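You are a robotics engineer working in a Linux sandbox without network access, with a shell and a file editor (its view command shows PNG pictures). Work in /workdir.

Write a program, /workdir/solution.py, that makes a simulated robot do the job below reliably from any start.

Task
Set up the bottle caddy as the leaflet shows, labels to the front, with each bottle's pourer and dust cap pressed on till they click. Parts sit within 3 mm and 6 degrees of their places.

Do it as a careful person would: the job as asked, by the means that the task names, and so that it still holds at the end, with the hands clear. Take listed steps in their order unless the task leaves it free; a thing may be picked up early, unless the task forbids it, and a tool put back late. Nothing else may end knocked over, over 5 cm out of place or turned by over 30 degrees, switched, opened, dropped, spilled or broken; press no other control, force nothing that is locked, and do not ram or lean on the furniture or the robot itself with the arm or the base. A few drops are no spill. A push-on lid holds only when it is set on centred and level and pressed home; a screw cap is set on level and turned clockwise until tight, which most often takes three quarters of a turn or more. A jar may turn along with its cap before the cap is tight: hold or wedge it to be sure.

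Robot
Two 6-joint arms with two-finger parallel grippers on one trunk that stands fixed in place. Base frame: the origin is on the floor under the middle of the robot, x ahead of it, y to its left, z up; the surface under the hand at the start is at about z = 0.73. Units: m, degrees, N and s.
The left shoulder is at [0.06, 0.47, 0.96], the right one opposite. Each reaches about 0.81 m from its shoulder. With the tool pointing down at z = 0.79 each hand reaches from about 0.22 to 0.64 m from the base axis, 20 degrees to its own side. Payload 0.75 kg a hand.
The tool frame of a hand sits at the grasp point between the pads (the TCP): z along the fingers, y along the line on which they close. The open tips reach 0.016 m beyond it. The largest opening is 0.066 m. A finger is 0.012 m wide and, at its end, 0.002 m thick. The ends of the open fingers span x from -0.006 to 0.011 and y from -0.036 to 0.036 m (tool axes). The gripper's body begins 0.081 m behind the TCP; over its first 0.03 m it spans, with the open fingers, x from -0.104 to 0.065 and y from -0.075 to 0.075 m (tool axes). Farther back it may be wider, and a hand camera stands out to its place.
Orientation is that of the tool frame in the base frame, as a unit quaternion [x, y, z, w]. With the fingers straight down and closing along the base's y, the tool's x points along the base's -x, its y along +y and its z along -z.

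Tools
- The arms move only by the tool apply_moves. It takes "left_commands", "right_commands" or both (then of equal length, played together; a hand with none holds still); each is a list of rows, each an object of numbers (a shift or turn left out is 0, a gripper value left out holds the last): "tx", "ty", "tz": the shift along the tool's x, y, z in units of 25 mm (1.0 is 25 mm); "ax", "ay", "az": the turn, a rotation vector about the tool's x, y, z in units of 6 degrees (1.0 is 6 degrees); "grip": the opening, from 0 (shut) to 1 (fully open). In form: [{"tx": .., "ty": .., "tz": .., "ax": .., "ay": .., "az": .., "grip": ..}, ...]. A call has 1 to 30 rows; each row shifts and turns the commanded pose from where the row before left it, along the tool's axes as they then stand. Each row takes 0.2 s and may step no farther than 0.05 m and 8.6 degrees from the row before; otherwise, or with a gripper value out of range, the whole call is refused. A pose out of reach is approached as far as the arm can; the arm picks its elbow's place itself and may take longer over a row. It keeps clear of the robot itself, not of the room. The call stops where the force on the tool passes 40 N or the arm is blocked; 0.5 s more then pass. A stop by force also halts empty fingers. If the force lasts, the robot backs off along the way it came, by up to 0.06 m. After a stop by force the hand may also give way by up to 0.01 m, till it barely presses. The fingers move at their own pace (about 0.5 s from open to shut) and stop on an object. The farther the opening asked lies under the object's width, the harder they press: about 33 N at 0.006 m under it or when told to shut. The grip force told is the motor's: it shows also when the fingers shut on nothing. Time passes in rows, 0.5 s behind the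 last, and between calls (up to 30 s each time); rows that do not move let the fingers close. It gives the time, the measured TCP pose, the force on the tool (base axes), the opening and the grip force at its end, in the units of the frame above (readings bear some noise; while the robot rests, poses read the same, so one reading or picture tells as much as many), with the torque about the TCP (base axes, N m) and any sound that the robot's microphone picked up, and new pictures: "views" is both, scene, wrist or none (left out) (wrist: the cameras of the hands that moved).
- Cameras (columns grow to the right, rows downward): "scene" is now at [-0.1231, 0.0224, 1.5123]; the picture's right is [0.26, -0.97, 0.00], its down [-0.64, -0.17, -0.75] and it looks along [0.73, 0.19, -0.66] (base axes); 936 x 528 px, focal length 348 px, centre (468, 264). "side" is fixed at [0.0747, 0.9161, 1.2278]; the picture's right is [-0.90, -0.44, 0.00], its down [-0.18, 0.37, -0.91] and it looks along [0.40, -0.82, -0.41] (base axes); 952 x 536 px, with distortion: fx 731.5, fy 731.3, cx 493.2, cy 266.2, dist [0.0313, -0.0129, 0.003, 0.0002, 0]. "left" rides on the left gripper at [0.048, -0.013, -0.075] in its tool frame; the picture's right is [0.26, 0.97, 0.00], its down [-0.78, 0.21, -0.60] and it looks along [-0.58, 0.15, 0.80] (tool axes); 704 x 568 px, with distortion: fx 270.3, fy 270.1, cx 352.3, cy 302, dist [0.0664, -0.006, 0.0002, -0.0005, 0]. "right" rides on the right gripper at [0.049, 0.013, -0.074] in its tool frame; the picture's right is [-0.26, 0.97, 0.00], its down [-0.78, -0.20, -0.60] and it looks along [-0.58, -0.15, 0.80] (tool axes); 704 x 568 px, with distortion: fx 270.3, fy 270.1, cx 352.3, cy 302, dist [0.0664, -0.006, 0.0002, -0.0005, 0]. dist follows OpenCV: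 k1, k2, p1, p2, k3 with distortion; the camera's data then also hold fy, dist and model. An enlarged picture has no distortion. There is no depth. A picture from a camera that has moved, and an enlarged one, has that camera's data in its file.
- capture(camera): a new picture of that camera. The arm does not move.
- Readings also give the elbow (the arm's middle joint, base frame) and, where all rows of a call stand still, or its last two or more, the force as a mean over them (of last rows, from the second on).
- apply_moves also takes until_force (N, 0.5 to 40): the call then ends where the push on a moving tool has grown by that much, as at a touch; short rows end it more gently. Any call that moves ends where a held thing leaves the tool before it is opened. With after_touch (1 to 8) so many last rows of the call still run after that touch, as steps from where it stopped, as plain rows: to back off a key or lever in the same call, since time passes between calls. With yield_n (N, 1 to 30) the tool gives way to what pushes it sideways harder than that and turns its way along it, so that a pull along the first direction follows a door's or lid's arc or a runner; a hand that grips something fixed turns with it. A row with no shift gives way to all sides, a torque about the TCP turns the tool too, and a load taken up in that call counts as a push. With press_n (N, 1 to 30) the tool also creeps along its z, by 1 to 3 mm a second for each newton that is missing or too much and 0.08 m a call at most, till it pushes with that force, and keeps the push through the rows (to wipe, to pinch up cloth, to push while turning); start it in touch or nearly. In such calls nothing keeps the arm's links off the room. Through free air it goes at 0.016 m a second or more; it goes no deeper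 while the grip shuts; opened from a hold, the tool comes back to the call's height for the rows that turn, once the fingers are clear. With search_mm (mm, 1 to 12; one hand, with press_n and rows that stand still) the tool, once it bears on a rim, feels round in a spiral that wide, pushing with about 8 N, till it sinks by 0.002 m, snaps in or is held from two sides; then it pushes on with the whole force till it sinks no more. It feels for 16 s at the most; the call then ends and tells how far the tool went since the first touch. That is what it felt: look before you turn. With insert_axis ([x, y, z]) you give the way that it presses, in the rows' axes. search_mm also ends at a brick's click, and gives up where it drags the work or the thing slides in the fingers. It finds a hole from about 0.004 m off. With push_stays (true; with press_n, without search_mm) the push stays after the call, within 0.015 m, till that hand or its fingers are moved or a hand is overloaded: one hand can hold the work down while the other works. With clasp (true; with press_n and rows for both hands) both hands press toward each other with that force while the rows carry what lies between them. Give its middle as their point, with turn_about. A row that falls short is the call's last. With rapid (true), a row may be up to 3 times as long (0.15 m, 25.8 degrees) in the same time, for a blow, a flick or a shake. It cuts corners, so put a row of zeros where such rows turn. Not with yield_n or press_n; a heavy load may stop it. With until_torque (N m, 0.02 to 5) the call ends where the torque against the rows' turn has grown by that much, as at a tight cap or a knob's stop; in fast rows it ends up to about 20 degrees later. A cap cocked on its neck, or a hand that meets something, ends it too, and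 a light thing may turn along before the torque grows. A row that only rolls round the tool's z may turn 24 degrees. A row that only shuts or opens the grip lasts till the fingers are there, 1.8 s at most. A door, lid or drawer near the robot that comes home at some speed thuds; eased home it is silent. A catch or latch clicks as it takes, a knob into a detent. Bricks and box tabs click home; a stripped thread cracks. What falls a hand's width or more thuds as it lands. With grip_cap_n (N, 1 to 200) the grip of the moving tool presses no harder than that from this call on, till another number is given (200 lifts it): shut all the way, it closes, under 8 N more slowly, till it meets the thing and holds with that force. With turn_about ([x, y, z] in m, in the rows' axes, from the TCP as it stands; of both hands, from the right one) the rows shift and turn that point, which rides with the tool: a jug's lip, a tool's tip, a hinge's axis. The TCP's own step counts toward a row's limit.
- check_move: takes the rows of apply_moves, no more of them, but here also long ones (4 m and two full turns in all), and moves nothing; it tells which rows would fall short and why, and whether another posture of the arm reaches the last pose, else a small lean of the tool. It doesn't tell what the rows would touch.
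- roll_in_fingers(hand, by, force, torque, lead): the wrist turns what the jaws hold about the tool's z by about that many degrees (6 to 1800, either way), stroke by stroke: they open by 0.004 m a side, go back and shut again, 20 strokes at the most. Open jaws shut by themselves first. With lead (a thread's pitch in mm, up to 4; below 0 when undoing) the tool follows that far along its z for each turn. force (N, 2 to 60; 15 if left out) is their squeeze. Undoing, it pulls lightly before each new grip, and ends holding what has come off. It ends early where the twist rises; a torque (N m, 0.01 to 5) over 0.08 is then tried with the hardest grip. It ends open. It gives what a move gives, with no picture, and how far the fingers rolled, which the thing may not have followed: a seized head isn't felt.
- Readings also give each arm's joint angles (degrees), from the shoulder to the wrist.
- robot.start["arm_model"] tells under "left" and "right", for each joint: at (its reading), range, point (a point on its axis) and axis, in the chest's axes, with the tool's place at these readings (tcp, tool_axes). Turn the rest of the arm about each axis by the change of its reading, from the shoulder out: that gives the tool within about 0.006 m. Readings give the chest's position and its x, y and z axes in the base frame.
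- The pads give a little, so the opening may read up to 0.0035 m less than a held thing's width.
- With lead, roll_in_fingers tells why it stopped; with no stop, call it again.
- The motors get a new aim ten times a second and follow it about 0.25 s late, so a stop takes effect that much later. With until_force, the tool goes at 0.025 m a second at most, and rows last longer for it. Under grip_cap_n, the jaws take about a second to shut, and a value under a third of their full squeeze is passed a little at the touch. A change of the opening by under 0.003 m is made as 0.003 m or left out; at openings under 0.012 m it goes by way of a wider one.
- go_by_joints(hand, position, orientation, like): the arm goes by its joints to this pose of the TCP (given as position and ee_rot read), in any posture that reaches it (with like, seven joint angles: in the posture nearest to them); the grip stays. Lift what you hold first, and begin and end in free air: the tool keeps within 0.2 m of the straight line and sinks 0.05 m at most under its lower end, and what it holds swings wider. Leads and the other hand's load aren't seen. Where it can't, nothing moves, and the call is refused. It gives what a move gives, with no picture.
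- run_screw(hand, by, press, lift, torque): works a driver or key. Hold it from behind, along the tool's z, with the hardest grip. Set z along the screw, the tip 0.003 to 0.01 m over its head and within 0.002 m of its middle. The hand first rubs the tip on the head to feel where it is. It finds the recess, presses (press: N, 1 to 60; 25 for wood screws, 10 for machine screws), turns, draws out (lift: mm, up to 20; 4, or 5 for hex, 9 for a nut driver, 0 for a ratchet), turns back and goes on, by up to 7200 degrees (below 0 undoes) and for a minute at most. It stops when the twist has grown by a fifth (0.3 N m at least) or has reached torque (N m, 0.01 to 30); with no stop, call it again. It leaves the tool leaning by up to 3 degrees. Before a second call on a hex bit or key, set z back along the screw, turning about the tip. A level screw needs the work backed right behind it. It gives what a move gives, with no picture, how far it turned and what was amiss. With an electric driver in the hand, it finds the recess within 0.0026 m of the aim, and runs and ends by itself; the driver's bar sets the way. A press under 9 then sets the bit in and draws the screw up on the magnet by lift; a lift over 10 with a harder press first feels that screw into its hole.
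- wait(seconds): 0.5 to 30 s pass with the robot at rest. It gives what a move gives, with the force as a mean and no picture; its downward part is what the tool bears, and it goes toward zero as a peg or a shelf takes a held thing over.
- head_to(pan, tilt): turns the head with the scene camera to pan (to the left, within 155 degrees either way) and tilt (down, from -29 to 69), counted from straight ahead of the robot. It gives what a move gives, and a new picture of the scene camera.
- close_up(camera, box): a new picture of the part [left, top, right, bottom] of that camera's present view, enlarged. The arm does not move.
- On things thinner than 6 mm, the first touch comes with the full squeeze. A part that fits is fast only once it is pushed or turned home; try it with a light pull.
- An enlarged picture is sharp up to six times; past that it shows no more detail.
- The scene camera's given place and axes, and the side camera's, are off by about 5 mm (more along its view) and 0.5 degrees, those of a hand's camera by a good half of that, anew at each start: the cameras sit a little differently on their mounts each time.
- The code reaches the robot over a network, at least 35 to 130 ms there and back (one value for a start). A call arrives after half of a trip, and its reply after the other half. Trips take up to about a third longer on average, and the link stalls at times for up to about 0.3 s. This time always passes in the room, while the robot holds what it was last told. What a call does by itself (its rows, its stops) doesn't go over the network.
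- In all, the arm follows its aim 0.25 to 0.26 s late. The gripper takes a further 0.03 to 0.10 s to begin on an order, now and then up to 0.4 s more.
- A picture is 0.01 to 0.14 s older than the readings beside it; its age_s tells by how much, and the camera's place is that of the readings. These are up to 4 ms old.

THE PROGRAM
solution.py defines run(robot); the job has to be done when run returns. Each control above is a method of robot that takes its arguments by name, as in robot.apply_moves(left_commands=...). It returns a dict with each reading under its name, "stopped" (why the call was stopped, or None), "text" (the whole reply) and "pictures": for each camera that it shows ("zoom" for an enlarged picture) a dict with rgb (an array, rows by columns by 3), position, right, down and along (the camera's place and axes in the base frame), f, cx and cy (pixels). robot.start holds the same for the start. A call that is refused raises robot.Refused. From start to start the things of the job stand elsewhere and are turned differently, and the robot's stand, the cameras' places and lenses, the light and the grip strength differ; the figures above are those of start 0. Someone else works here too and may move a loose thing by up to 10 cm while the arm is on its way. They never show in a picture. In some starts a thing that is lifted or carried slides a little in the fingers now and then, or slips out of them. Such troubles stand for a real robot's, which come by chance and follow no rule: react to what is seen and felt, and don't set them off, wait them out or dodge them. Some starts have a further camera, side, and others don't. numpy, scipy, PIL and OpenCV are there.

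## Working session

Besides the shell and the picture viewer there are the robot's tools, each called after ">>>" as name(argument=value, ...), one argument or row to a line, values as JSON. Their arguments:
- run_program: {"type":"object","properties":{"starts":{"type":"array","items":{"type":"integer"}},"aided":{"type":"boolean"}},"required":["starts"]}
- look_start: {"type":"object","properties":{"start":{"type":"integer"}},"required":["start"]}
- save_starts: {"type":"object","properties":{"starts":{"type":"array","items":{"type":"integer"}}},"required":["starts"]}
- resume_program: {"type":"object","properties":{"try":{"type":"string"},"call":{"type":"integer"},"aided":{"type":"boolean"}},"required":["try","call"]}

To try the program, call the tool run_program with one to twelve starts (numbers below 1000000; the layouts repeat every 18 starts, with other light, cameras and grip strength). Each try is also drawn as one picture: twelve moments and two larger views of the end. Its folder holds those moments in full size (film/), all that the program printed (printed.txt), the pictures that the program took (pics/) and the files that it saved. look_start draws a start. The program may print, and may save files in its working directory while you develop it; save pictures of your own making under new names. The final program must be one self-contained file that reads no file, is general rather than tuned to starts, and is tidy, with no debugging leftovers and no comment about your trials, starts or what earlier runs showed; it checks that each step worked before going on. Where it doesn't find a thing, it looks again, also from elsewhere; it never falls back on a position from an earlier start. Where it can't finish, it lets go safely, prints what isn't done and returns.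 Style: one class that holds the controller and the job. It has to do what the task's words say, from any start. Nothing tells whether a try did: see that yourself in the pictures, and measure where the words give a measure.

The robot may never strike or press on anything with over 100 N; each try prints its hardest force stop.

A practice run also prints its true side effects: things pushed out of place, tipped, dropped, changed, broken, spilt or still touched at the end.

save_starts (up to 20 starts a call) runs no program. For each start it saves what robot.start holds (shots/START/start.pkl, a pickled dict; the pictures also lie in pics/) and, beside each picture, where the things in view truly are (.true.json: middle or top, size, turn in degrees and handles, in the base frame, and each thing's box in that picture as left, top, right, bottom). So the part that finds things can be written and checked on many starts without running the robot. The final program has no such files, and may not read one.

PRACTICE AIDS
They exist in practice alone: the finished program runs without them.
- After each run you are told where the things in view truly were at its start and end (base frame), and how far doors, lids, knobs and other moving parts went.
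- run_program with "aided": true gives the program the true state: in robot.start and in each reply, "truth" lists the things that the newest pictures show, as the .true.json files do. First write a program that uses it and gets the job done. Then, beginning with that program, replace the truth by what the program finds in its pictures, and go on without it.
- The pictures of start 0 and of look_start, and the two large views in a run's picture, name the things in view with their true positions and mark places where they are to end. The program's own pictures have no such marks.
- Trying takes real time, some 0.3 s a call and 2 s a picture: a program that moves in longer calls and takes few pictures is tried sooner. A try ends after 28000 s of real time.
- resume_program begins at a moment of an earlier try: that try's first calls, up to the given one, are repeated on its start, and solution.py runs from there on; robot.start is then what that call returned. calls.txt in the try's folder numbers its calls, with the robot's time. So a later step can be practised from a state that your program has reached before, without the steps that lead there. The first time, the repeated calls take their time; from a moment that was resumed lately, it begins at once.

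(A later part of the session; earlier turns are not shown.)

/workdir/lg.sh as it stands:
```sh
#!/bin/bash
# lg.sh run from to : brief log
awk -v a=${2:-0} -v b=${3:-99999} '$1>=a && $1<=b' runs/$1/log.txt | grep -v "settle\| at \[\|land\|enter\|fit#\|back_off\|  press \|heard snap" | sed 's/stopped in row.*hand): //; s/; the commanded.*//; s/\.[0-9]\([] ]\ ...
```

>>> run_program(
  starts=[168,169,170,171,172,173,174,175,176,177,178,179],
  aided=true,
)

```text
start 168: the program ran to its end; ended at 1091 s after 658 calls; force stops 0; side effects: none; picture: runs/022_start168/film.png
truly, at the start (base frame, m): bottle caddy middle [0.493, 0.029, 0.748], turned -111.0 degrees; square vermouth bottle middle [0.619, 0.394, 0.794], turned -113.0 degrees; square red bitter bottle middle [0.385, 0.252, 0.794], turned 29.0 degrees; square pimento dram bottle middle [0.595, 0.268, 0.794], turned -42.0 degrees; large thimble measure middle [0.332, 0.131, 0.75], turned 121.0 degrees; small thimble measure middle [0.394, 0.346, 0.745], turned 154.0 degrees; green pourer middle [0.482, -0.198, 0.774], turned -83.0 degrees; green dust cap middle [0.566, -0.261, 0.742], turned -104.0 degrees; red pourer middle [0.542, -0.19, 0.774], turned -83.0 degrees; red dust cap middle [0.343, -0.186, 0.742], turned -69.0 degrees; yellow pourer middle [0.423, -0.205, 0.774], turned -83.0 degrees; yellow dust cap middle [0.502, -0.286, 0.742], turned -71.0 degrees; pourer holder middle [0.482, -0.198, 0.742], turned -83.0 degrees; leaflet middle [0.73, -0.042, 0.863], turned -84.0 degrees; kumquat middle [0.395, 0.52, 0.751], turned -90.0 degrees
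truly, at the end (base frame, m): bottle caddy middle [0.493, 0.029, 0.748], turned -111.0 degrees; square vermouth bottle middle [0.53, 0.128, 0.804], turned -110.0 degrees; square red bitter bottle middle [0.506, 0.062, 0.804], turned -111.0 degrees; square pimento dram bottle middle [0.481, -0.005, 0.804], turned -111.0 degrees; large thimble measure middle [0.474, -0.064, 0.774], turned 155.0 degrees; small thimble measure middle [0.429, -0.094, 0.769], turned -52.0 degrees; green pourer middle [0.53, 0.128, 0.884], turned -33.0 degrees; green dust cap middle [0.53, 0.128, 0.916], turned -33.0 degrees; red pourer middle [0.506, 0.062, 0.884], turned -118.0 degrees; red dust cap middle [0.506, 0.062, 0.916], turned 40.0 degrees; yellow pourer middle [0.481, -0.005, 0.884], turned -13.0 degrees; yellow dust cap middle [0.481, -0.005, 0.916], turned 8.0 degrees; green mailer left inner wall middle [0.255, -0.673, 0.731], turned to 0.0 degrees (shut 90.0, open 0.0); green mailer left wall top middle [0.255, -0.703, 0.731], turned to 0.0 degrees (shut 90.0, open 0.0); cherry pick middle [0.395, 0.589, 0.753], turned -90.0 degrees; green mailer left outer wall middle [0.255, -0.734, 0.731], turned to -0.0 degrees (shut 90.0, open 0.0)
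truly, parts that move: green mailer left inner wall turns from 90 (shut) to 0 (open) degrees: 0 at the start, 0 to 0 on the way, 0 at the end; green mailer left wall top turns from 90 (shut) to 0 (open) degrees: 0 at the start, 0 to 0 on the way, 0 at the end; green mailer left outer wall turns from 90 (shut) to 0 (open) degrees: -0 at the start, -0 to -0 on the way, -0 at the end; green mailer left front ear turns from 90 (shut) to 0 (open) degrees: -0 at the start, -0 to -0 on the way, -0 at the end
The caddy is set up.
calls 658 sim 1090.8 real 1279 cpu 137

start 169: the program ran to its end; ended at 1272 s after 715 calls; force stops 0; side effects: none; picture: runs/022_start169/film.png
truly, at the start (base frame, m): bottle caddy middle [0.546, 0.037, 0.748], turned -113.0 degrees; square vermouth bottle middle [0.553, 0.381, 0.794], turned -76.0 degrees; square red bitter bottle middle [0.347, 0.167, 0.794], turned -65.0 degrees; square pimento dram bottle middle [0.602, 0.263, 0.794], turned -107.0 degrees; large thimble measure middle [0.368, -0.014, 0.75], turned 104.0 degrees; small thimble measure middle [0.287, -0.066, 0.745], turned -162.0 degrees; green pourer middle [0.542, -0.184, 0.774], turned -88.0 degrees; green dust cap middle [0.664, -0.177, 0.742], turned -86.0 degrees; red pourer middle [0.602, -0.181, 0.774], turned -88.0 degrees; red dust cap middle [0.558, -0.298, 0.737], turned -176.0 degrees; yellow pourer middle [0.482, -0.186, 0.774], turned -88.0 degrees; yellow dust cap middle [0.605, -0.274, 0.742], turned -78.0 degrees; pourer holder middle [0.542, -0.184, 0.742], turned -88.0 degrees
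truly, at the end (base frame, m): bottle caddy middle [0.546, 0.037, 0.748], turned -113.0 degrees; square vermouth bottle middle [0.586, 0.135, 0.804], turned -113.0 degrees; square red bitter bottle middle [0.56, 0.068, 0.804], turned -113.0 degrees; square pimento dram bottle middle [0.532, 0.004, 0.804], turned -113.0 degrees; large thimble measure middle [0.525, -0.057, 0.774], turned 21.0 degrees; small thimble measure middle [0.479, -0.084, 0.769], turned -136.0 degrees; green pourer middle [0.586, 0.135, 0.884], turned 17.0 degrees; green dust cap middle [0.586, 0.135, 0.916], turned -60.0 degrees; red pourer middle [0.56, 0.068, 0.884], turned -101.0 degrees; red dust cap middle [0.56, 0.068, 0.916], turned -140.0 degrees; yellow pourer middle [0.532, 0.004, 0.884], turned -26.0 degrees; yellow dust cap middle [0.532, 0.004, 0.916], turned -20.0 degrees; green mailer left inner wall middle [0.255, -0.673, 0.731], turned to 0.0 degrees (shut 90.0, open 0.0); green mailer left wall top middle [0.255, -0.703, 0.731], turned to 0.0 degrees (shut 90.0, open 0.0); cherry pick middle [0.395, 0.589, 0.753], turned -90.0 degrees; green mailer left outer wall middle [0.255, -0.734, 0.731], turned to -0.0 degrees (shut 90.0, open 0.0)
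truly, parts that move: green mailer left inner wall turns from 90 (shut) to 0 (open) degrees: 0 at the start, 0 to 0 on the way, 0 at the end; green mailer left wall top turns from 90 (shut) to 0 (open) degrees: 0 at the start, 0 to 0 on the way, 0 at the end; green mailer left outer wall turns from 90 (shut) to 0 (open) degrees: -0 at the start, -0 to -0 on the way, -0 at the end; green mailer left front ear turns from 90 (shut) to 0 (open) degrees: -0 at the start, -0 to -0 on the way, -0 at the end
The caddy is set up.
calls 715 sim 1271.8 real 1546 cpu 241

start 170: the program ran to its end; ended at 1346 s after 776 calls; force stops 0; side effects: none; picture: runs/022_start170/film.png
truly, at the start (base frame, m): bottle caddy middle [0.561, -0.031, 0.748], turned -88.0 degrees; square vermouth bottle middle [0.659, 0.248, 0.794], turned 148.0 degrees; square red bitter bottle middle [0.408, 0.071, 0.794], turned 134.0 degrees; square pimento dram bottle middle [0.562, 0.215, 0.794], turned -129.0 degrees; large thimble measure middle [0.316, 0.029, 0.75], turned 31.0 degrees; small thimble measure middle [0.316, -0.12, 0.745], turned -138.0 degrees; green pourer middle [0.527, -0.266, 0.774], turned -102.0 degrees; green dust cap middle [0.591, -0.397, 0.742], turned -65.0 degrees; red pourer middle [0.585, -0.278, 0.774], turned -102.0 degrees; red dust cap middle [0.471, -0.354, 0.742], turned -83.0 degrees; yellow pourer middle [0.468, -0.253, 0.774], turned -102.0 degrees; yellow dust cap middle [0.397, -0.339, 0.742], turned -53.0 degrees; pourer holder middle [0.527, -0.266, 0.742], turned -102.0 degrees; kumquat middle [0.395, 0.42, 0.751], turned -90.0 degrees; leaflet middle [0.757, -0.143, 0.863], turned -96.0 degrees
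truly, at the end (base frame, m): bottle caddy middle [0.561, -0.031, 0.748], turned -88.0 degrees; square vermouth bottle middle [0.556, 0.074, 0.804], turned -88.0 degrees; square red bitter bottle middle [0.559, 0.004, 0.804], turned -88.0 degrees; square pimento dram bottle middle [0.563, -0.066, 0.804], turned -88.0 degrees; large thimble measure middle [0.581, -0.124, 0.774], turned -32.0 degrees; small thimble measure middle [0.551, -0.168, 0.769], turned -165.0 degrees; green pourer middle [0.556, 0.074, 0.884], turned 1.0 degrees; green dust cap middle [0.556, 0.074, 0.916], turned 84.0 degrees; red pourer middle [0.559, 0.004, 0.884], turned -165.0 degrees; red dust cap middle [0.559, 0.004, 0.916], turned -161.0 degrees; yellow pourer middle [0.563, -0.066, 0.884], turned 60.0 degrees; yellow dust cap middle [0.563, -0.066, 0.916], turned -167.0 degrees; cherry pick middle [0.395, 0.489, 0.753], turned -90.0 degrees; green mailer left inner wall middle [0.255, -0.773, 0.731], turned to 0.0 degrees (shut 90.0, open 0.0); garnish rest middle [0.395, 0.465, 0.743], turned -90.0 degrees; green mailer left wall top middle [0.255, -0.803, 0.731], turned to 0.0 degrees (shut 90.0, open 0.0)
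truly, parts that move: green mailer left inner wall turns from 90 (shut) to 0 (open) degrees: 0 at the start, 0 to 0 on the way, 0 at the end; green mailer left wall top turns from 90 (shut) to 0 (open) degrees: 0 at the start, 0 to 0 on the way, 0 at the end; green mailer left outer wall turns from 90 (shut) to 0 (open) degrees: -0 at the start, -0 to -0 on the way, -0 at the end; green mailer left front ear turns from 90 (shut) to 0 (open) degrees: -0 at the start, -0 to -0 on the way, -0 at the end
Trying again: the label of the green bottle isn't as it was thought to be.
The caddy is set up.
calls 776 sim 1345.0 real 1511 cpu 163

start 171: the program ran to its end; ended at 1115 s after 674 calls; force stops 0; side effects: none; picture: runs/022_start171/film.png
truly, at the start (base frame, m): bottle caddy middle [0.467, -0.051, 0.748], turned -91.0 degrees; square vermouth bottle middle [0.602, 0.26, 0.794], turned -102.0 degrees; square red bitter bottle middle [0.35, 0.093, 0.794], turned 99.0 degrees; square pimento dram bottle middle [0.525, 0.169, 0.794], turned 44.0 degrees; large thimble measure middle [0.41, 0.165, 0.75], turned 144.0 degrees; small thimble measure middle [0.572, 0.062, 0.745], turned 115.0 degrees; green pourer middle [0.456, -0.28, 0.774], turned -97.0 degrees; green dust cap middle [0.578, -0.276, 0.737], turned -58.0 degrees; red pourer middle [0.516, -0.287, 0.774], turned -97.0 degrees; red dust cap middle [0.326, -0.339, 0.742], turned -107.0 degrees; yellow pourer middle [0.397, -0.272, 0.774], turned -97.0 degrees; yellow dust cap middle [0.499, -0.404, 0.742], turned -125.0 degrees; pourer holder middle [0.456, -0.28, 0.742], turned -97.0 degrees; kumquat middle [0.395, 0.42, 0.751], turned -90.0 degrees; leaflet middle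 [0.759, -0.08, 0.863], turned -95.0 degrees
truly, at the end (base frame, m): bottle caddy middle [0.467, -0.051, 0.748], turned -91.0 degrees; square vermouth bottle middle [0.468, 0.053, 0.804], turned -91.0 degrees; square red bitter bottle middle [0.467, -0.016, 0.804], turned -90.0 degrees; square pimento dram bottle middle [0.467, -0.087, 0.804], turned -91.0 degrees; large thimble measure middle [0.482, -0.146, 0.774], turned 50.0 degrees; small thimble measure middle [0.45, -0.188, 0.769], turned 47.0 degrees; green pourer middle [0.468, 0.053, 0.884], turned -138.0 degrees; green dust cap middle [0.468, 0.053, 0.916], turned -178.0 degrees; red pourer middle [0.467, -0.016, 0.884], turned -112.0 degrees; red dust cap middle [0.467, -0.016, 0.916], turned 59.0 degrees; yellow pourer middle [0.467, -0.087, 0.884], turned -83.0 degrees; yellow dust cap middle [0.467, -0.087, 0.916], turned -91.0 degrees; cherry pick middle [0.395, 0.489, 0.753], turned -90.0 degrees; green mailer left inner wall middle [0.255, -0.773, 0.731], turned to 0.0 degrees (shut 90.0, open 0.0); garnish rest middle [0.395, 0.465, 0.743], turned -90.0 degrees; kumquat middle [0.395, 0.42, 0.751], turned -90.0 degrees
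truly, parts that move: green mailer left inner wall turns from 90 (shut) to 0 (open) degrees: 0 at the start, 0 to 0 on the way, 0 at the end; green mailer left wall top turns from 90 (shut) to 0 (open) degrees: 0 at the start, 0 to 0 on the way, 0 at the end; green mailer left outer wall turns from 90 (shut) to 0 (open) degrees: -0 at the start, -0 to -0 on the way, -0 at the end; green mailer left front ear turns from 90 (shut) to 0 (open) degrees: -0 at the start, -0 to -0 on the way, -0 at the end
Trying again: the green cap needs another grip.
The caddy is set up.
calls 674 sim 1114.5 real 1313 cpu 138

start 172: the program ran to its end; ended at 1295 s after 737 calls; force stops 0; side effects: none; picture: runs/022_start172/film.png
truly, at the start (base frame, m): bottle caddy middle [0.487, 0.022, 0.748], turned -92.0 degrees; square vermouth bottle middle [0.596, 0.395, 0.794], turned 53.0 degrees; square red bitter bottle middle [0.498, 0.245, 0.794], turned -105.0 degrees; square pimento dram bottle middle [0.574, 0.261, 0.794], turned -57.0 degrees; large thimble measure middle [0.343, 0.377, 0.75], turned 15.0 degrees; small thimble measure middle [0.506, 0.382, 0.745], turned 4.0 degrees; green pourer middle [0.493, -0.205, 0.774], turned -89.0 degrees; green dust cap middle [0.61, -0.166, 0.742], turned -123.0 degrees; red pourer middle [0.553, -0.205, 0.774], turned -89.0 degrees; red dust cap middle [0.378, -0.146, 0.737], turned 12.0 degrees; yellow pourer middle [0.433, -0.206, 0.774], turned -89.0 degrees; yellow dust cap middle [0.557, -0.267, 0.742], turned -84.0 degrees; pourer holder middle [0.493, -0.205, 0.742], turned -89.0 degrees
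truly, at the end (base frame, m): bottle caddy middle [0.487, 0.022, 0.748], turned -92.0 degrees; square vermouth bottle middle [0.492, 0.128, 0.804], turned -92.0 degrees; square red bitter bottle middle [0.489, 0.057, 0.804], turned -92.0 degrees; square pimento dram bottle middle [0.485, -0.013, 0.804], turned -92.0 degrees; large thimble measure middle [0.5, -0.073, 0.774], turned -100.0 degrees; small thimble measure middle [0.467, -0.114, 0.769], turned -74.0 degrees; green pourer middle [0.492, 0.128, 0.884], turned -36.0 degrees; green dust cap middle [0.492, 0.128, 0.916], turned -75.0 degrees; red pourer middle [0.489, 0.057, 0.884], turned -141.0 degrees; red dust cap middle [0.489, 0.057, 0.916], turned -171.0 degrees; yellow pourer middle [0.485, -0.013, 0.884], turned -32.0 degrees; yellow dust cap middle [0.485, -0.013, 0.916], turned -130.0 degrees; green mailer left inner wall middle [0.255, -0.673, 0.731], turned to 0.0 degrees (shut 90.0, open 0.0); green mailer left wall top middle [0.255, -0.703, 0.731], turned to 0.0 degrees (shut 90.0, open 0.0); cherry pick middle [0.395, 0.589, 0.753], turned -90.0 degrees; green mailer left outer wall middle [0.255, -0.734, 0.731], turned to -0.0 degrees (shut 90.0, open 0.0)
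truly, parts that move: green mailer left inner wall turns from 90 (shut) to 0 (open) degrees: 0 at the start, 0 to 0 on the way, 0 at the end; green mailer left wall top turns from 90 (shut) to 0 (open) degrees: 0 at the start, 0 to 0 on the way, 0 at the end; green mailer left outer wall turns from 90 (shut) to 0 (open) degrees: -0 at the start, -0 to -0 on the way, -0 at the end; green mailer left front ear turns from 90 (shut) to 0 (open) degrees: -0 at the start, -0 to -0 on the way, -0 at the end
The caddy is set up.
calls 737 sim 1294.3 real 1475 cpu 164

start 173: the program ran to its end; ended at 1241 s after 719 calls; force stops 0; side effects: none; picture: runs/022_start173/film.png
truly, at the start (base frame, m): bottle caddy middle [0.57, 0.028, 0.748], turned -88.0 degrees; square vermouth bottle middle [0.56, 0.381, 0.794], turned -64.0 degrees; square red bitter bottle middle [0.47, 0.303, 0.794], turned -76.0 degrees; square pimento dram bottle middle [0.587, 0.263, 0.794], turned -67.0 degrees; large thimble measure middle [0.468, 0.127, 0.75], turned -91.0 degrees; small thimble measure middle [0.357, 0.185, 0.745], turned -22.0 degrees; green pourer middle [0.512, -0.201, 0.774], turned -90.0 degrees; green dust cap middle [0.698, -0.239, 0.742], turned -109.0 degrees; red pourer middle [0.572, -0.201, 0.774], turned -90.0 degrees; red dust cap middle [0.632, -0.237, 0.742], turned -56.0 degrees; yellow pourer middle [0.452, -0.201, 0.774], turned -90.0 degrees; yellow dust cap middle [0.486, -0.143, 0.742], turned -66.0 degrees; pourer holder middle [0.512, -0.201, 0.742], turned -90.0 degrees
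truly, at the end (base frame, m): bottle caddy middle [0.57, 0.028, 0.748], turned -88.0 degrees; square vermouth bottle middle [0.566, 0.132, 0.804], turned -88.0 degrees; square red bitter bottle middle [0.569, 0.062, 0.804], turned -88.0 degrees; square pimento dram bottle middle [0.57, -0.008, 0.804], turned -87.0 degrees; large thimble measure middle [0.589, -0.066, 0.774], turned 134.0 degrees; small thimble measure middle [0.559, -0.11, 0.769], turned -93.0 degrees; green pourer middle [0.566, 0.132, 0.884], turned -34.0 degrees; green dust cap middle [0.566, 0.132, 0.916], turned -106.0 degrees; red pourer middle [0.569, 0.062, 0.884], turned 6.0 degrees; red dust cap middle [0.569, 0.062, 0.916], turned 53.0 degrees; yellow pourer middle [0.57, -0.008, 0.884], turned -3.0 degrees; yellow dust cap middle [0.57, -0.008, 0.916], turned 5.0 degrees; green mailer left inner wall middle [0.305, -0.673, 0.731], turned to 0.0 degrees (shut 90.0, open 0.0); green mailer left wall top middle [0.305, -0.703, 0.731], turned to 0.0 degrees (shut 90.0, open 0.0); green mailer left front ear middle [0.22, -0.739, 0.731], turned to -0.0 degrees (shut 90.0, open 0.0); green mailer left outer wall middle [0.305, -0.734, 0.731], turned to -0.0 degrees (shut 90.0, open 0.0)
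truly, parts that move: green mailer left inner wall turns from 90 (shut) to 0 (open) degrees: 0 at the start, 0 to 0 on the way, 0 at the end; green mailer left wall top turns from 90 (shut) to 0 (open) degrees: 0 at the start, 0 to 0 on the way, 0 at the end; green mailer left front ear turns from 90 (shut) to 0 (open) degrees: -0 at the start, -0 to -0 on the way, -0 at the end; green mailer left outer wall turns from 90 (shut) to 0 (open) degrees: -0 at the start, -0 to -0 on the way, -0 at the end
The caddy is set up.
calls 719 sim 1241.0 real 1361 cpu 142

start 174: the program ran to its end; ended at 1104 s after 672 calls; force stops 0; side effects: none; picture: runs/022_start174/film.png
truly, at the start (base frame, m): bottle caddy middle [0.53, 0.036, 0.748], turned 77.0 degrees; square vermouth bottle middle [0.664, 0.38, 0.794], turned -19.0 degrees; square red bitter bottle middle [0.468, 0.319, 0.794], turned 37.0 degrees; square pimento dram bottle middle [0.558, 0.326, 0.794], turned -64.0 degrees; large thimble measure middle [0.398, 0.095, 0.75], turned -86.0 degrees; small thimble measure middle [0.305, 0.291, 0.745], turned -73.0 degrees; green pourer middle [0.458, -0.207, 0.774], turned -84.0 degrees; green dust cap middle [0.607, -0.215, 0.742], turned -82.0 degrees; red pourer middle [0.517, -0.201, 0.774], turned -84.0 degrees; red dust cap middle [0.42, -0.277, 0.737], turned -61.0 degrees; yellow pourer middle [0.398, -0.213, 0.774], turned -84.0 degrees; yellow dust cap middle [0.576, -0.281, 0.737], turned -103.0 degrees; pourer holder middle [0.458, -0.207, 0.742], turned -84.0 degrees; leaflet middle [0.744, -0.042, 0.863], turned -89.0 degrees
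truly, at the end (base frame, m): bottle caddy middle [0.531, 0.036, 0.748], turned 77.0 degrees; square vermouth bottle middle [0.508, -0.067, 0.804], turned 77.0 degrees; square red bitter bottle middle [0.522, 0.003, 0.804], turned 77.0 degrees; square pimento dram bottle middle [0.538, 0.07, 0.804], turned 75.0 degrees; large thimble measure middle [0.537, 0.133, 0.774], turned 98.0 degrees; small thimble measure middle [0.578, 0.166, 0.769], turned 59.0 degrees; green pourer middle [0.508, -0.067, 0.884], turned -101.0 degrees; green dust cap middle [0.508, -0.067, 0.916], turned -68.0 degrees; red pourer middle [0.522, 0.003, 0.884], turned -129.0 degrees; red dust cap middle [0.522, 0.003, 0.916], turned 173.0 degrees; yellow pourer middle [0.538, 0.07, 0.884], turned -53.0 degrees; yellow dust cap middle [0.538, 0.07, 0.916], turned -162.0 degrees; green mailer left inner wall middle [0.255, -0.673, 0.731], turned to 0.0 degrees (shut 90.0, open 0.0); cherry pick middle [0.395, 0.589, 0.753], turned -90.0 degrees; green mailer left wall top middle [0.255, -0.703, 0.731], turned to 0.0 degrees (shut 90.0, open 0.0); kumquat middle [0.395, 0.52, 0.751], turned -90.0 degrees
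truly, parts that move: green mailer left inner wall turns from 90 (shut) to 0 (open) degrees: 0 at the start, 0 to 0 on the way, 0 at the end; green mailer left wall top turns from 90 (shut) to 0 (open) degrees: 0 at the start, 0 to 0 on the way, 0 at the end; green mailer left outer wall turns from 90 (shut) to 0 (open) degrees: -0 at the start, -0 to -0 on the way, -0 at the end; green mailer left front ear turns from 90 (shut) to 0 (open) degrees: -0 at the start, -0 to -0 on the way, -0 at the end; green mailer left back ear turns from 90 (shut) to 0 (open) degrees: 0 at the start, 0 to 0 on the way, 0 at the end
The caddy is set up.
calls 672 sim 1103.7 real 1325 cpu 136

start 175: the program ran to its end; ended at 1186 s after 706 calls; force stops 0; side effects: none; picture: runs/022_start175/film.png
truly, at the start (base frame, m): bottle caddy middle [0.521, -0.064, 0.748], turned -94.0 degrees; square vermouth bottle middle [0.568, 0.313, 0.794], turned 177.0 degrees; square red bitter bottle middle [0.385, 0.192, 0.794], turned -115.0 degrees; square pimento dram bottle middle [0.501, 0.176, 0.794], turned -76.0 degrees; large thimble measure middle [0.412, 0.092, 0.75], turned -40.0 degrees; small thimble measure middle [0.609, -0.067, 0.745], turned 82.0 degrees; green pourer middle [0.486, -0.311, 0.774], turned -89.0 degrees; green dust cap middle [0.543, -0.363, 0.742], turned -62.0 degrees; red pourer middle [0.546, -0.31, 0.774], turned -89.0 degrees; red dust cap middle [0.331, -0.293, 0.742], turned -109.0 degrees; yellow pourer middle [0.426, -0.312, 0.774], turned -89.0 degrees; yellow dust cap middle [0.407, -0.251, 0.737], turned 46.0 degrees; pourer holder middle [0.486, -0.311, 0.742], turned -89.0 degrees; kumquat middle [0.395,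 0.42, 0.751], turned -90.0 degrees
truly, at the end (base frame, m): bottle caddy middle [0.521, -0.064, 0.748], turned -94.0 degrees; square vermouth bottle middle [0.528, 0.041, 0.804], turned -94.0 degrees; square red bitter bottle middle [0.522, -0.03, 0.804], turned -94.0 degrees; square pimento dram bottle middle [0.518, -0.1, 0.804], turned -94.0 degrees; large thimble measure middle [0.53, -0.16, 0.774], turned -18.0 degrees; small thimble measure middle [0.495, -0.199, 0.769], turned -115.0 degrees; green pourer middle [0.528, 0.041, 0.884], turned 27.0 degrees; green dust cap middle [0.528, 0.041, 0.916], turned -65.0 degrees; red pourer middle [0.522, -0.03, 0.884], turned -3.0 degrees; red dust cap middle [0.522, -0.03, 0.916], turned 29.0 degrees; yellow pourer middle [0.518, -0.1, 0.884], turned -124.0 degrees; yellow dust cap middle [0.518, -0.1, 0.916], turned -76.0 degrees; cherry pick middle [0.395, 0.489, 0.753], turned -90.0 degrees; green mailer left inner wall middle [0.255, -0.773, 0.731], turned to 0.0 degrees (shut 90.0, open 0.0); garnish rest middle [0.395, 0.465, 0.743], turned -90.0 degrees; green mailer left wall top middle [0.255, -0.803, 0.731], turned to 0.0 degrees (shut 90.0, open 0.0)
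truly, parts that move: green mailer left inner wall turns from 90 (shut) to 0 (open) degrees: 0 at the start, 0 to 0 on the way, 0 at the end; green mailer left wall top turns from 90 (shut) to 0 (open) degrees: 0 at the start, 0 to 0 on the way, 0 at the end; green mailer left outer wall turns from 90 (shut) to 0 (open) degrees: -0 at the start, -0 to -0 on the way, -0 at the end; green mailer left front ear turns from 90 (shut) to 0 (open) degrees: -0 at the start, -0 to -0 on the way, -0 at the end
Trying again: the small measure isn't where it was.
The caddy is set up.
calls 706 sim 1185.9 real 1376 cpu 151

start 176: the program ran to its end; ended at 1128 s after 659 calls; force stops 0; side effects: none; picture: runs/022_start176/film.png
truly, at the start (base frame, m): bottle caddy middle [0.557, -0.004, 0.748], turned -107.0 degrees; square vermouth bottle middle [0.662, 0.328, 0.794], turned -64.0 degrees; square red bitter bottle middle [0.49, 0.235, 0.794], turned -72.0 degrees; square pimento dram bottle middle [0.606, 0.238, 0.794], turned -117.0 degrees; large thimble measure middle [0.303, 0.266, 0.75], turned 67.0 degrees; small thimble measure middle [0.35, -0.043, 0.745], turned 100.0 degrees; green pourer middle [0.55, -0.255, 0.774], turned -92.0 degrees; green dust cap middle [0.651, -0.344, 0.737], turned -139.0 degrees; red pourer middle [0.61, -0.256, 0.774], turned -92.0 degrees; red dust cap middle [0.39, -0.308, 0.742], turned -62.0 degrees; yellow pourer middle [0.49, -0.253, 0.774], turned -92.0 degrees; yellow dust cap middle [0.45, -0.325, 0.737], turned 54.0 degrees; pourer holder middle [0.55, -0.255, 0.742], turned -92.0 degrees
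truly, at the end (base frame, m): bottle caddy middle [0.557, -0.004, 0.748], turned -107.0 degrees; square vermouth bottle middle [0.588, 0.096, 0.804], turned -107.0 degrees; square red bitter bottle middle [0.568, 0.03, 0.804], turned -107.0 degrees; square pimento dram bottle middle [0.548, -0.038, 0.804], turned -107.0 degrees; large thimble measure middle [0.546, -0.099, 0.774], turned -40.0 degrees; small thimble measure middle [0.503, -0.13, 0.769], turned 75.0 degrees; green pourer middle [0.588, 0.096, 0.884], turned -2.0 degrees; green dust cap middle [0.588, 0.096, 0.916], turned 151.0 degrees; red pourer middle [0.568, 0.03, 0.884], turned -122.0 degrees; red dust cap middle [0.568, 0.03, 0.916], turned 91.0 degrees; yellow pourer middle [0.548, -0.038, 0.884], turned -163.0 degrees; yellow dust cap middle [0.548, -0.038, 0.916], turned 172.0 degrees; green mailer left inner wall middle [0.305, -0.723, 0.731], turned to 0.0 degrees (shut 90.0, open 0.0); green mailer left wall top middle [0.305, -0.753, 0.731], turned to 0.0 degrees (shut 90.0, open 0.0); cherry pick middle [0.445, 0.539, 0.753], turned -90.0 degrees; green mailer left front ear middle [0.22, -0.789, 0.731], turned to -0.0 degrees (shut 90.0, open 0.0)
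truly, parts that move: green mailer left inner wall turns from 90 (shut) to 0 (open) degrees: 0 at the start, 0 to 0 on the way, 0 at the end; green mailer left wall top turns from 90 (shut) to 0 (open) degrees: 0 at the start, 0 to 0 on the way, 0 at the end; green mailer left front ear turns from 90 (shut) to 0 (open) degrees: -0 at the start, -0 to -0 on the way, -0 at the end; green mailer left outer wall turns from 90 (shut) to 0 (open) degrees: -0 at the start, -0 to -0 on the way, -0 at the end
The caddy is set up.
calls 659 sim 1127.9 real 1313 cpu 137

start 177: the program ran to its end; ended at 1174 s after 698 calls; force stops 0; side effects: none; picture: runs/022_start177/film.png
truly, at the start (base frame, m): bottle caddy middle [0.57, 0.019, 0.748], turned -92.0 degrees; square vermouth bottle middle [0.459, 0.338, 0.794], turned 88.0 degrees; square red bitter bottle middle [0.454, 0.179, 0.794], turned -44.0 degrees; square pimento dram bottle middle [0.558, 0.232, 0.794], turned 7.0 degrees; large thimble measure middle [0.42, 0.031, 0.75], turned -24.0 degrees; small thimble measure middle [0.443, -0.03, 0.745], turned -40.0 degrees; green pourer middle [0.474, -0.202, 0.774], turned -87.0 degrees; green dust cap middle [0.612, -0.286, 0.742], turned -59.0 degrees; red pourer middle [0.534, -0.199, 0.774], turned -87.0 degrees; red dust cap middle [0.334, -0.205, 0.742], turned -114.0 degrees; yellow pourer middle [0.414, -0.205, 0.774], turned -87.0 degrees; yellow dust cap middle [0.616, -0.248, 0.742], turned -60.0 degrees; pourer holder middle [0.474, -0.202, 0.742], turned -87.0 degrees
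truly, at the end (base frame, m): bottle caddy middle [0.57, 0.019, 0.748], turned -92.0 degrees; square vermouth bottle middle [0.574, 0.124, 0.804], turned -93.0 degrees; square red bitter bottle middle [0.571, 0.055, 0.804], turned -92.0 degrees; square pimento dram bottle middle [0.57, -0.017, 0.804], turned -92.0 degrees; large thimble measure middle [0.583, -0.076, 0.774], turned -61.0 degrees; small thimble measure middle [0.55, -0.117, 0.769], turned -58.0 degrees; green pourer middle [0.574, 0.124, 0.884], turned -34.0 degrees; green dust cap middle [0.574, 0.124, 0.916], turned -7.0 degrees; red pourer middle [0.571, 0.055, 0.884], turned 8.0 degrees; red dust cap middle [0.571, 0.055, 0.916], turned -49.0 degrees; yellow pourer middle [0.57, -0.017, 0.884], turned 139.0 degrees; yellow dust cap middle [0.57, -0.017, 0.916], turned -77.0 degrees; green mailer left inner wall middle [0.255, -0.673, 0.731], turned to 0.0 degrees (shut 90.0, open 0.0); green mailer left wall top middle [0.255, -0.703, 0.731], turned to 0.0 degrees (shut 90.0, open 0.0); cherry pick middle [0.395, 0.589, 0.753], turned -90.0 degrees; green mailer left outer wall middle [0.255, -0.734, 0.731], turned to -0.0 degrees (shut 90.0, open 0.0)
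truly, parts that move: green mailer left inner wall turns from 90 (shut) to 0 (open) degrees: 0 at the start, 0 to 0 on the way, 0 at the end; green mailer left wall top turns from 90 (shut) to 0 (open) degrees: 0 at the start, 0 to 0 on the way, 0 at the end; green mailer left outer wall turns from 90 (shut) to 0 (open) degrees: -0 at the start, -0 to -0 on the way, -0 at the end; green mailer left front ear turns from 90 (shut) to 0 (open) degrees: -0 at the start, -0 to -0 on the way, -0 at the end; green mailer left back ear turns from 90 (shut) to 0 (open) degrees: 0 at the start, 0 to 0 on the way, 0 at the end
The caddy is set up.
calls 698 sim 1174.0 real 1309 cpu 131

start 178: the program ran to its end; ended at 1140 s after 674 calls; force stops 0; side effects: none; picture: runs/022_start178/film.png
truly, at the start (base frame, m): bottle caddy middle [0.535, 0.023, 0.748], turned -89.0 degrees; square vermouth bottle middle [0.568, 0.377, 0.794], turned -24.0 degrees; square red bitter bottle middle [0.409, 0.211, 0.794], turned 41.0 degrees; square pimento dram bottle middle [0.482, 0.223, 0.794], turned -89.0 degrees; large thimble measure middle [0.414, 0.036, 0.75], turned -157.0 degrees; small thimble measure middle [0.559, 0.23, 0.745], turned 66.0 degrees; green pourer middle [0.533, -0.188, 0.774], turned -94.0 degrees; green dust cap middle [0.67, -0.214, 0.742], turned -69.0 degrees; red pourer middle [0.593, -0.192, 0.774], turned -94.0 degrees; red dust cap middle [0.409, -0.238, 0.737], turned -96.0 degrees; yellow pourer middle [0.473, -0.183, 0.774], turned -94.0 degrees; yellow dust cap middle [0.405, -0.177, 0.742], turned -67.0 degrees; pourer holder middle [0.533, -0.188, 0.742], turned -94.0 degrees
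truly, at the end (base frame, m): bottle caddy middle [0.535, 0.023, 0.748], turned -89.0 degrees; square vermouth bottle middle [0.532, 0.129, 0.804], turned -89.0 degrees; square red bitter bottle middle [0.534, 0.059, 0.804], turned -89.0 degrees; square pimento dram bottle middle [0.536, -0.013, 0.804], turned -90.0 degrees; large thimble measure middle [0.554, -0.073, 0.774], turned -161.0 degrees; small thimble measure middle [0.523, -0.115, 0.769], turned 38.0 degrees; green pourer middle [0.532, 0.129, 0.884], turned -41.0 degrees; green dust cap middle [0.532, 0.129, 0.916], turned 32.0 degrees; red pourer middle [0.534, 0.059, 0.884], turned -121.0 degrees; red dust cap middle [0.534, 0.059, 0.916], turned -167.0 degrees; yellow pourer middle [0.536, -0.013, 0.884], turned -32.0 degrees; yellow dust cap middle [0.536, -0.013, 0.916], turned 9.0 degrees; green mailer left inner wall middle [0.255, -0.673, 0.731], turned to 0.0 degrees (shut 90.0, open 0.0); green mailer left wall top middle [0.255, -0.703, 0.731], turned to 0.0 degrees (shut 90.0, open 0.0); cherry pick middle [0.395, 0.589, 0.753], turned -90.0 degrees; green mailer left outer wall middle [0.255, -0.734, 0.731], turned to -0.0 degrees (shut 90.0, open 0.0)
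truly, parts that move: green mailer left inner wall turns from 90 (shut) to 0 (open) degrees: 0 at the start, 0 to 0 on the way, 0 at the end; green mailer left wall top turns from 90 (shut) to 0 (open) degrees: 0 at the start, 0 to 0 on the way, 0 at the end; green mailer left outer wall turns from 90 (shut) to 0 (open) degrees: -0 at the start, -0 to -0 on the way, -0 at the end; green mailer left front ear turns from 90 (shut) to 0 (open) degrees: -0 at the start, -0 to -0 on the way, -0 at the end; green mailer left back ear turns from 90 (shut) to 0 (open) degrees: 0 at the start, 0 to 0 on the way, 0 at the end
Trying again: the green cap isn't where it was.
The caddy is set up.
calls 674 sim 1139.4 real 1334 cpu 152

start 179: the program ran to its end; ended at 1185 s after 735 calls; force stops 0; side effects: none; picture: runs/022_start179/film.png
truly, at the start (base frame, m): bottle caddy middle [0.562, -0.04, 0.748], turned -90.0 degrees; square vermouth bottle middle [0.573, 0.261, 0.794], turned -89.0 degrees; square red bitter bottle middle [0.379, 0.172, 0.794], turned -89.0 degrees; square pimento dram bottle middle [0.579, 0.16, 0.794], turned -91.0 degrees; large thimble measure middle [0.499, 0.19, 0.75], turned 117.0 degrees; small thimble measure middle [0.355, -0.122, 0.745], turned -116.0 degrees; green pourer middle [0.388, -0.263, 0.774], turned -78.0 degrees; green dust cap middle [0.56, -0.227, 0.742], turned -118.0 degrees; red pourer middle [0.447, -0.25, 0.774], turned -78.0 degrees; red dust cap middle [0.583, -0.339, 0.742], turned -68.0 degrees; yellow pourer middle [0.33, -0.275, 0.774], turned -78.0 degrees; yellow dust cap middle [0.549, -0.385, 0.737], turned 8.0 degrees; pourer holder middle [0.388, -0.263, 0.742], turned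 -78.0 degrees; kumquat middle [0.395, 0.42, 0.751], turned -90.0 degrees; leaflet middle [0.748, 0.015, 0.863], turned -91.0 degrees
truly, at the end (base frame, m): bottle caddy middle [0.562, -0.04, 0.748], turned -90.0 degrees; square vermouth bottle middle [0.562, 0.066, 0.804], turned -89.0 degrees; square red bitter bottle middle [0.561, -0.005, 0.804], turned -88.0 degrees; square pimento dram bottle middle [0.563, -0.075, 0.804], turned -90.0 degrees; large thimble measure middle [0.579, -0.134, 0.774], turned 4.0 degrees; small thimble measure middle [0.547, -0.176, 0.769], turned -144.0 degrees; green pourer middle [0.562, 0.066, 0.884], turned 12.0 degrees; green dust cap middle [0.562, 0.066, 0.916], turned -101.0 degrees; red pourer middle [0.561, -0.005, 0.884], turned 63.0 degrees; red dust cap middle [0.561, -0.005, 0.916], turned -102.0 degrees; yellow pourer middle [0.563, -0.075, 0.884], turned 142.0 degrees; yellow dust cap middle [0.563, -0.075, 0.916], turned 164.0 degrees; cherry pick middle [0.395, 0.489, 0.753], turned -90.0 degrees; green mailer left inner wall middle [0.255, -0.773, 0.731], turned to 0.0 degrees (shut 90.0, open 0.0); garnish rest middle [0.395, 0.465, 0.743], turned -90.0 degrees; green mailer left wall top middle [0.255, -0.803, 0.731], turned to 0.0 degrees (shut 90.0, open 0.0)
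truly, parts that move: green mailer left inner wall turns from 90 (shut) to 0 (open) degrees: 0 at the start, 0 to 0 on the way, 0 at the end; green mailer left wall top turns from 90 (shut) to 0 (open) degrees: 0 at the start, 0 to 0 on the way, 0 at the end; green mailer left outer wall turns from 90 (shut) to 0 (open) degrees: -0 at the start, -0 to -0 on the way, -0 at the end; green mailer left front ear turns from 90 (shut) to 0 (open) degrees: -0 at the start, -0 to -0 on the way, -0 at the end
The caddy is set up.
calls 735 sim 1185.0 real 1359 cpu 137
```

```bash
cd /workdir && ls && cat build.sh && wc -l src/*.py solution.py && ./lg.sh 022_start169 | head -120
```

```text
S.py
__pycache__
build.sh
ed.py
exp
lay.py
lg.sh
mont.py
pics
py
runs
shots
solution.py
src
src_old0
src_old1
src_old2
start0
summ.py
tr.py
u.py
v
#!/bin/bash
# usage: build.sh [extra files]  -> solution.py
cat src/*.py "$@" > solution.py; python3 -m py_compile solution.py && wc -l solution.py
    85 src/a_geometry.py
   246 src/b_shapes.py
    78 src/c_arm.py
   132 src/d_camera.py
   178 src/e_fit.py
   235 src/f_find.py
   207 src/g_plan.py
   811 src/h_job1.py
  2052 solution.py
  4024 total
  85   200 find leaflet #..11 1 [668 133 731] tilt 0 m 0.55 t 0.80  TRUE [7 8 0] tilt 0 age 32
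  86   200 find caddy #..17 1 [543 30 729] tilt 0 m 0.68 t 0.94  TRUE [2 6 0] tilt 0 age 0
  87   200 find holder #..20 1 [537 -190 729] tilt 0 m 0.69 t 0.89  TRUE [4 6 0] tilt 0 age 4
  90   200 find green bottle #..39 3 [551 374 729] tilt 0 m 0.61 t 0.69  TRUE [1 6 0] tilt 0 age 0
  94   200 find red bottle #..72 1 NONE TRUE [347 167 794] tilt 0 age 0
  96   200 find yellow bottle #..85 2 [599 257 729] tilt 0 m 0.65 t 0.73  TRUE [2 5 0] tilt 0 age 0
  97   200 find green pourer #..88 1 [538 -190 738] tilt 0 m 0.68 t 0.89  TRUE [4 6 -0] tilt 0 age 0
  98   200 find red pourer #..91 1 [597 -188 737] tilt 0 m 0.68 t 0.93  TRUE [4 7 0] tilt 0 age 0
  99   200 find yellow pourer #..94 1 [477 -192 738] tilt 0 m 0.55 t 0.90  TRUE [4 6 -0] tilt 0 age 0
 100   200 find large measure #..100 1 [364 -19 731] tilt 0 m 0.64 t 0.99  TRUE [3 5 -1] tilt 0 age 0
 101   200 find small measure #..106 1 [282 -70 732] tilt 0 m 0.60 t 0.99  TRUE [4 4 -2] tilt 0 age 0
 102   200 find green cap #..127 1 [660 -184 729] tilt 0 m 0.63 t 0.99  TRUE [3 7 0] tilt 0 age 0
 103   200 find red cap #..149 1 [564 -304 738] tilt 90 m 0.74 t 0.99  TRUE [5 7 -1] tilt 90 age 0
 104   200 find yellow cap #..170 1 [601 -281 730] tilt 0 m 0.71 t 0.99  TRUE [4 7 -0] tilt 0 age 0
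 113   304 find red bottle #..214 0 NONE TRUE [347 167 794] tilt 0 age 0
 166   467 find red bottle #..448 1 [345 160 729] tilt 0 m 0.54 t 0.84  TRUE [1 6 0] tilt 0 age 0
 166   467 pick yellow bottle
 178   503  shut 26.80 27.90
 179   506 insert left
 204   542 pick red bottle
 212   557  shut 26.10 28.00
 213   560 insert left
 230   584   wiggle [0 0 19] F [-8 5 2] gap 26.10
 231   585   wiggle [1 0 19] F [-6 5 0] gap 26.10
 232   586   wiggle [-0 1 19] F [-9 6 -2] gap 26.10
 233   587   wiggle [-0 1 19] F [-4 3 -2] gap 26.10
 234   588   wiggle [-0 0 18] F [-3 4 -0] gap 26.10
 246   604 pick green bottle
 254   618  shut 26.80 28.00
 255   622 insert left
 271   643   wiggle [0 1 19] F [2 -1 2] gap 26.80
 272   644   wiggle [-1 2 17] F [-17 12 -3] gap 26.80
 285   661 pick green pourer
 293   677  shut 27.40 28.10
 294   682 set_down right
 314   710 pick green pourer
 327   732  shut 27.40 28.10
 328   736 insert left
 362   779 pick red pourer
 369   793  shut 27.40 27.80
 370   798 insert right
 399   836 pick yellow pourer
 413   856  shut 27.40 27.90
 414   860 insert right
 452   908 pick green cap
 461   924  shut 13.90 27.70
 462   926 set_down right
 482   956 pick green cap
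 494   975  shut 13.50 28.00
 495   977 insert left
 527  1016 pick red cap
 538  1035  shut 14.00 27.40
 539  1037 insert right
 555  1062   wiggle [0 -0 6] F [-3 -5 4] gap 13.70
 572  1082 pick yellow cap
 580  1096  shut 13.70 28.50
 581  1099 insert right
 618  1143 pick small measure
 628  1160  shut 27.40 27.60
 629  1163 insert right
 661  1202 pick large measure
 673  1220  shut 32.90 28.50
 674  1223 insert right
 702  1256   wiggle [1 0 3] F [-4 -3 1] gap 32.90
```

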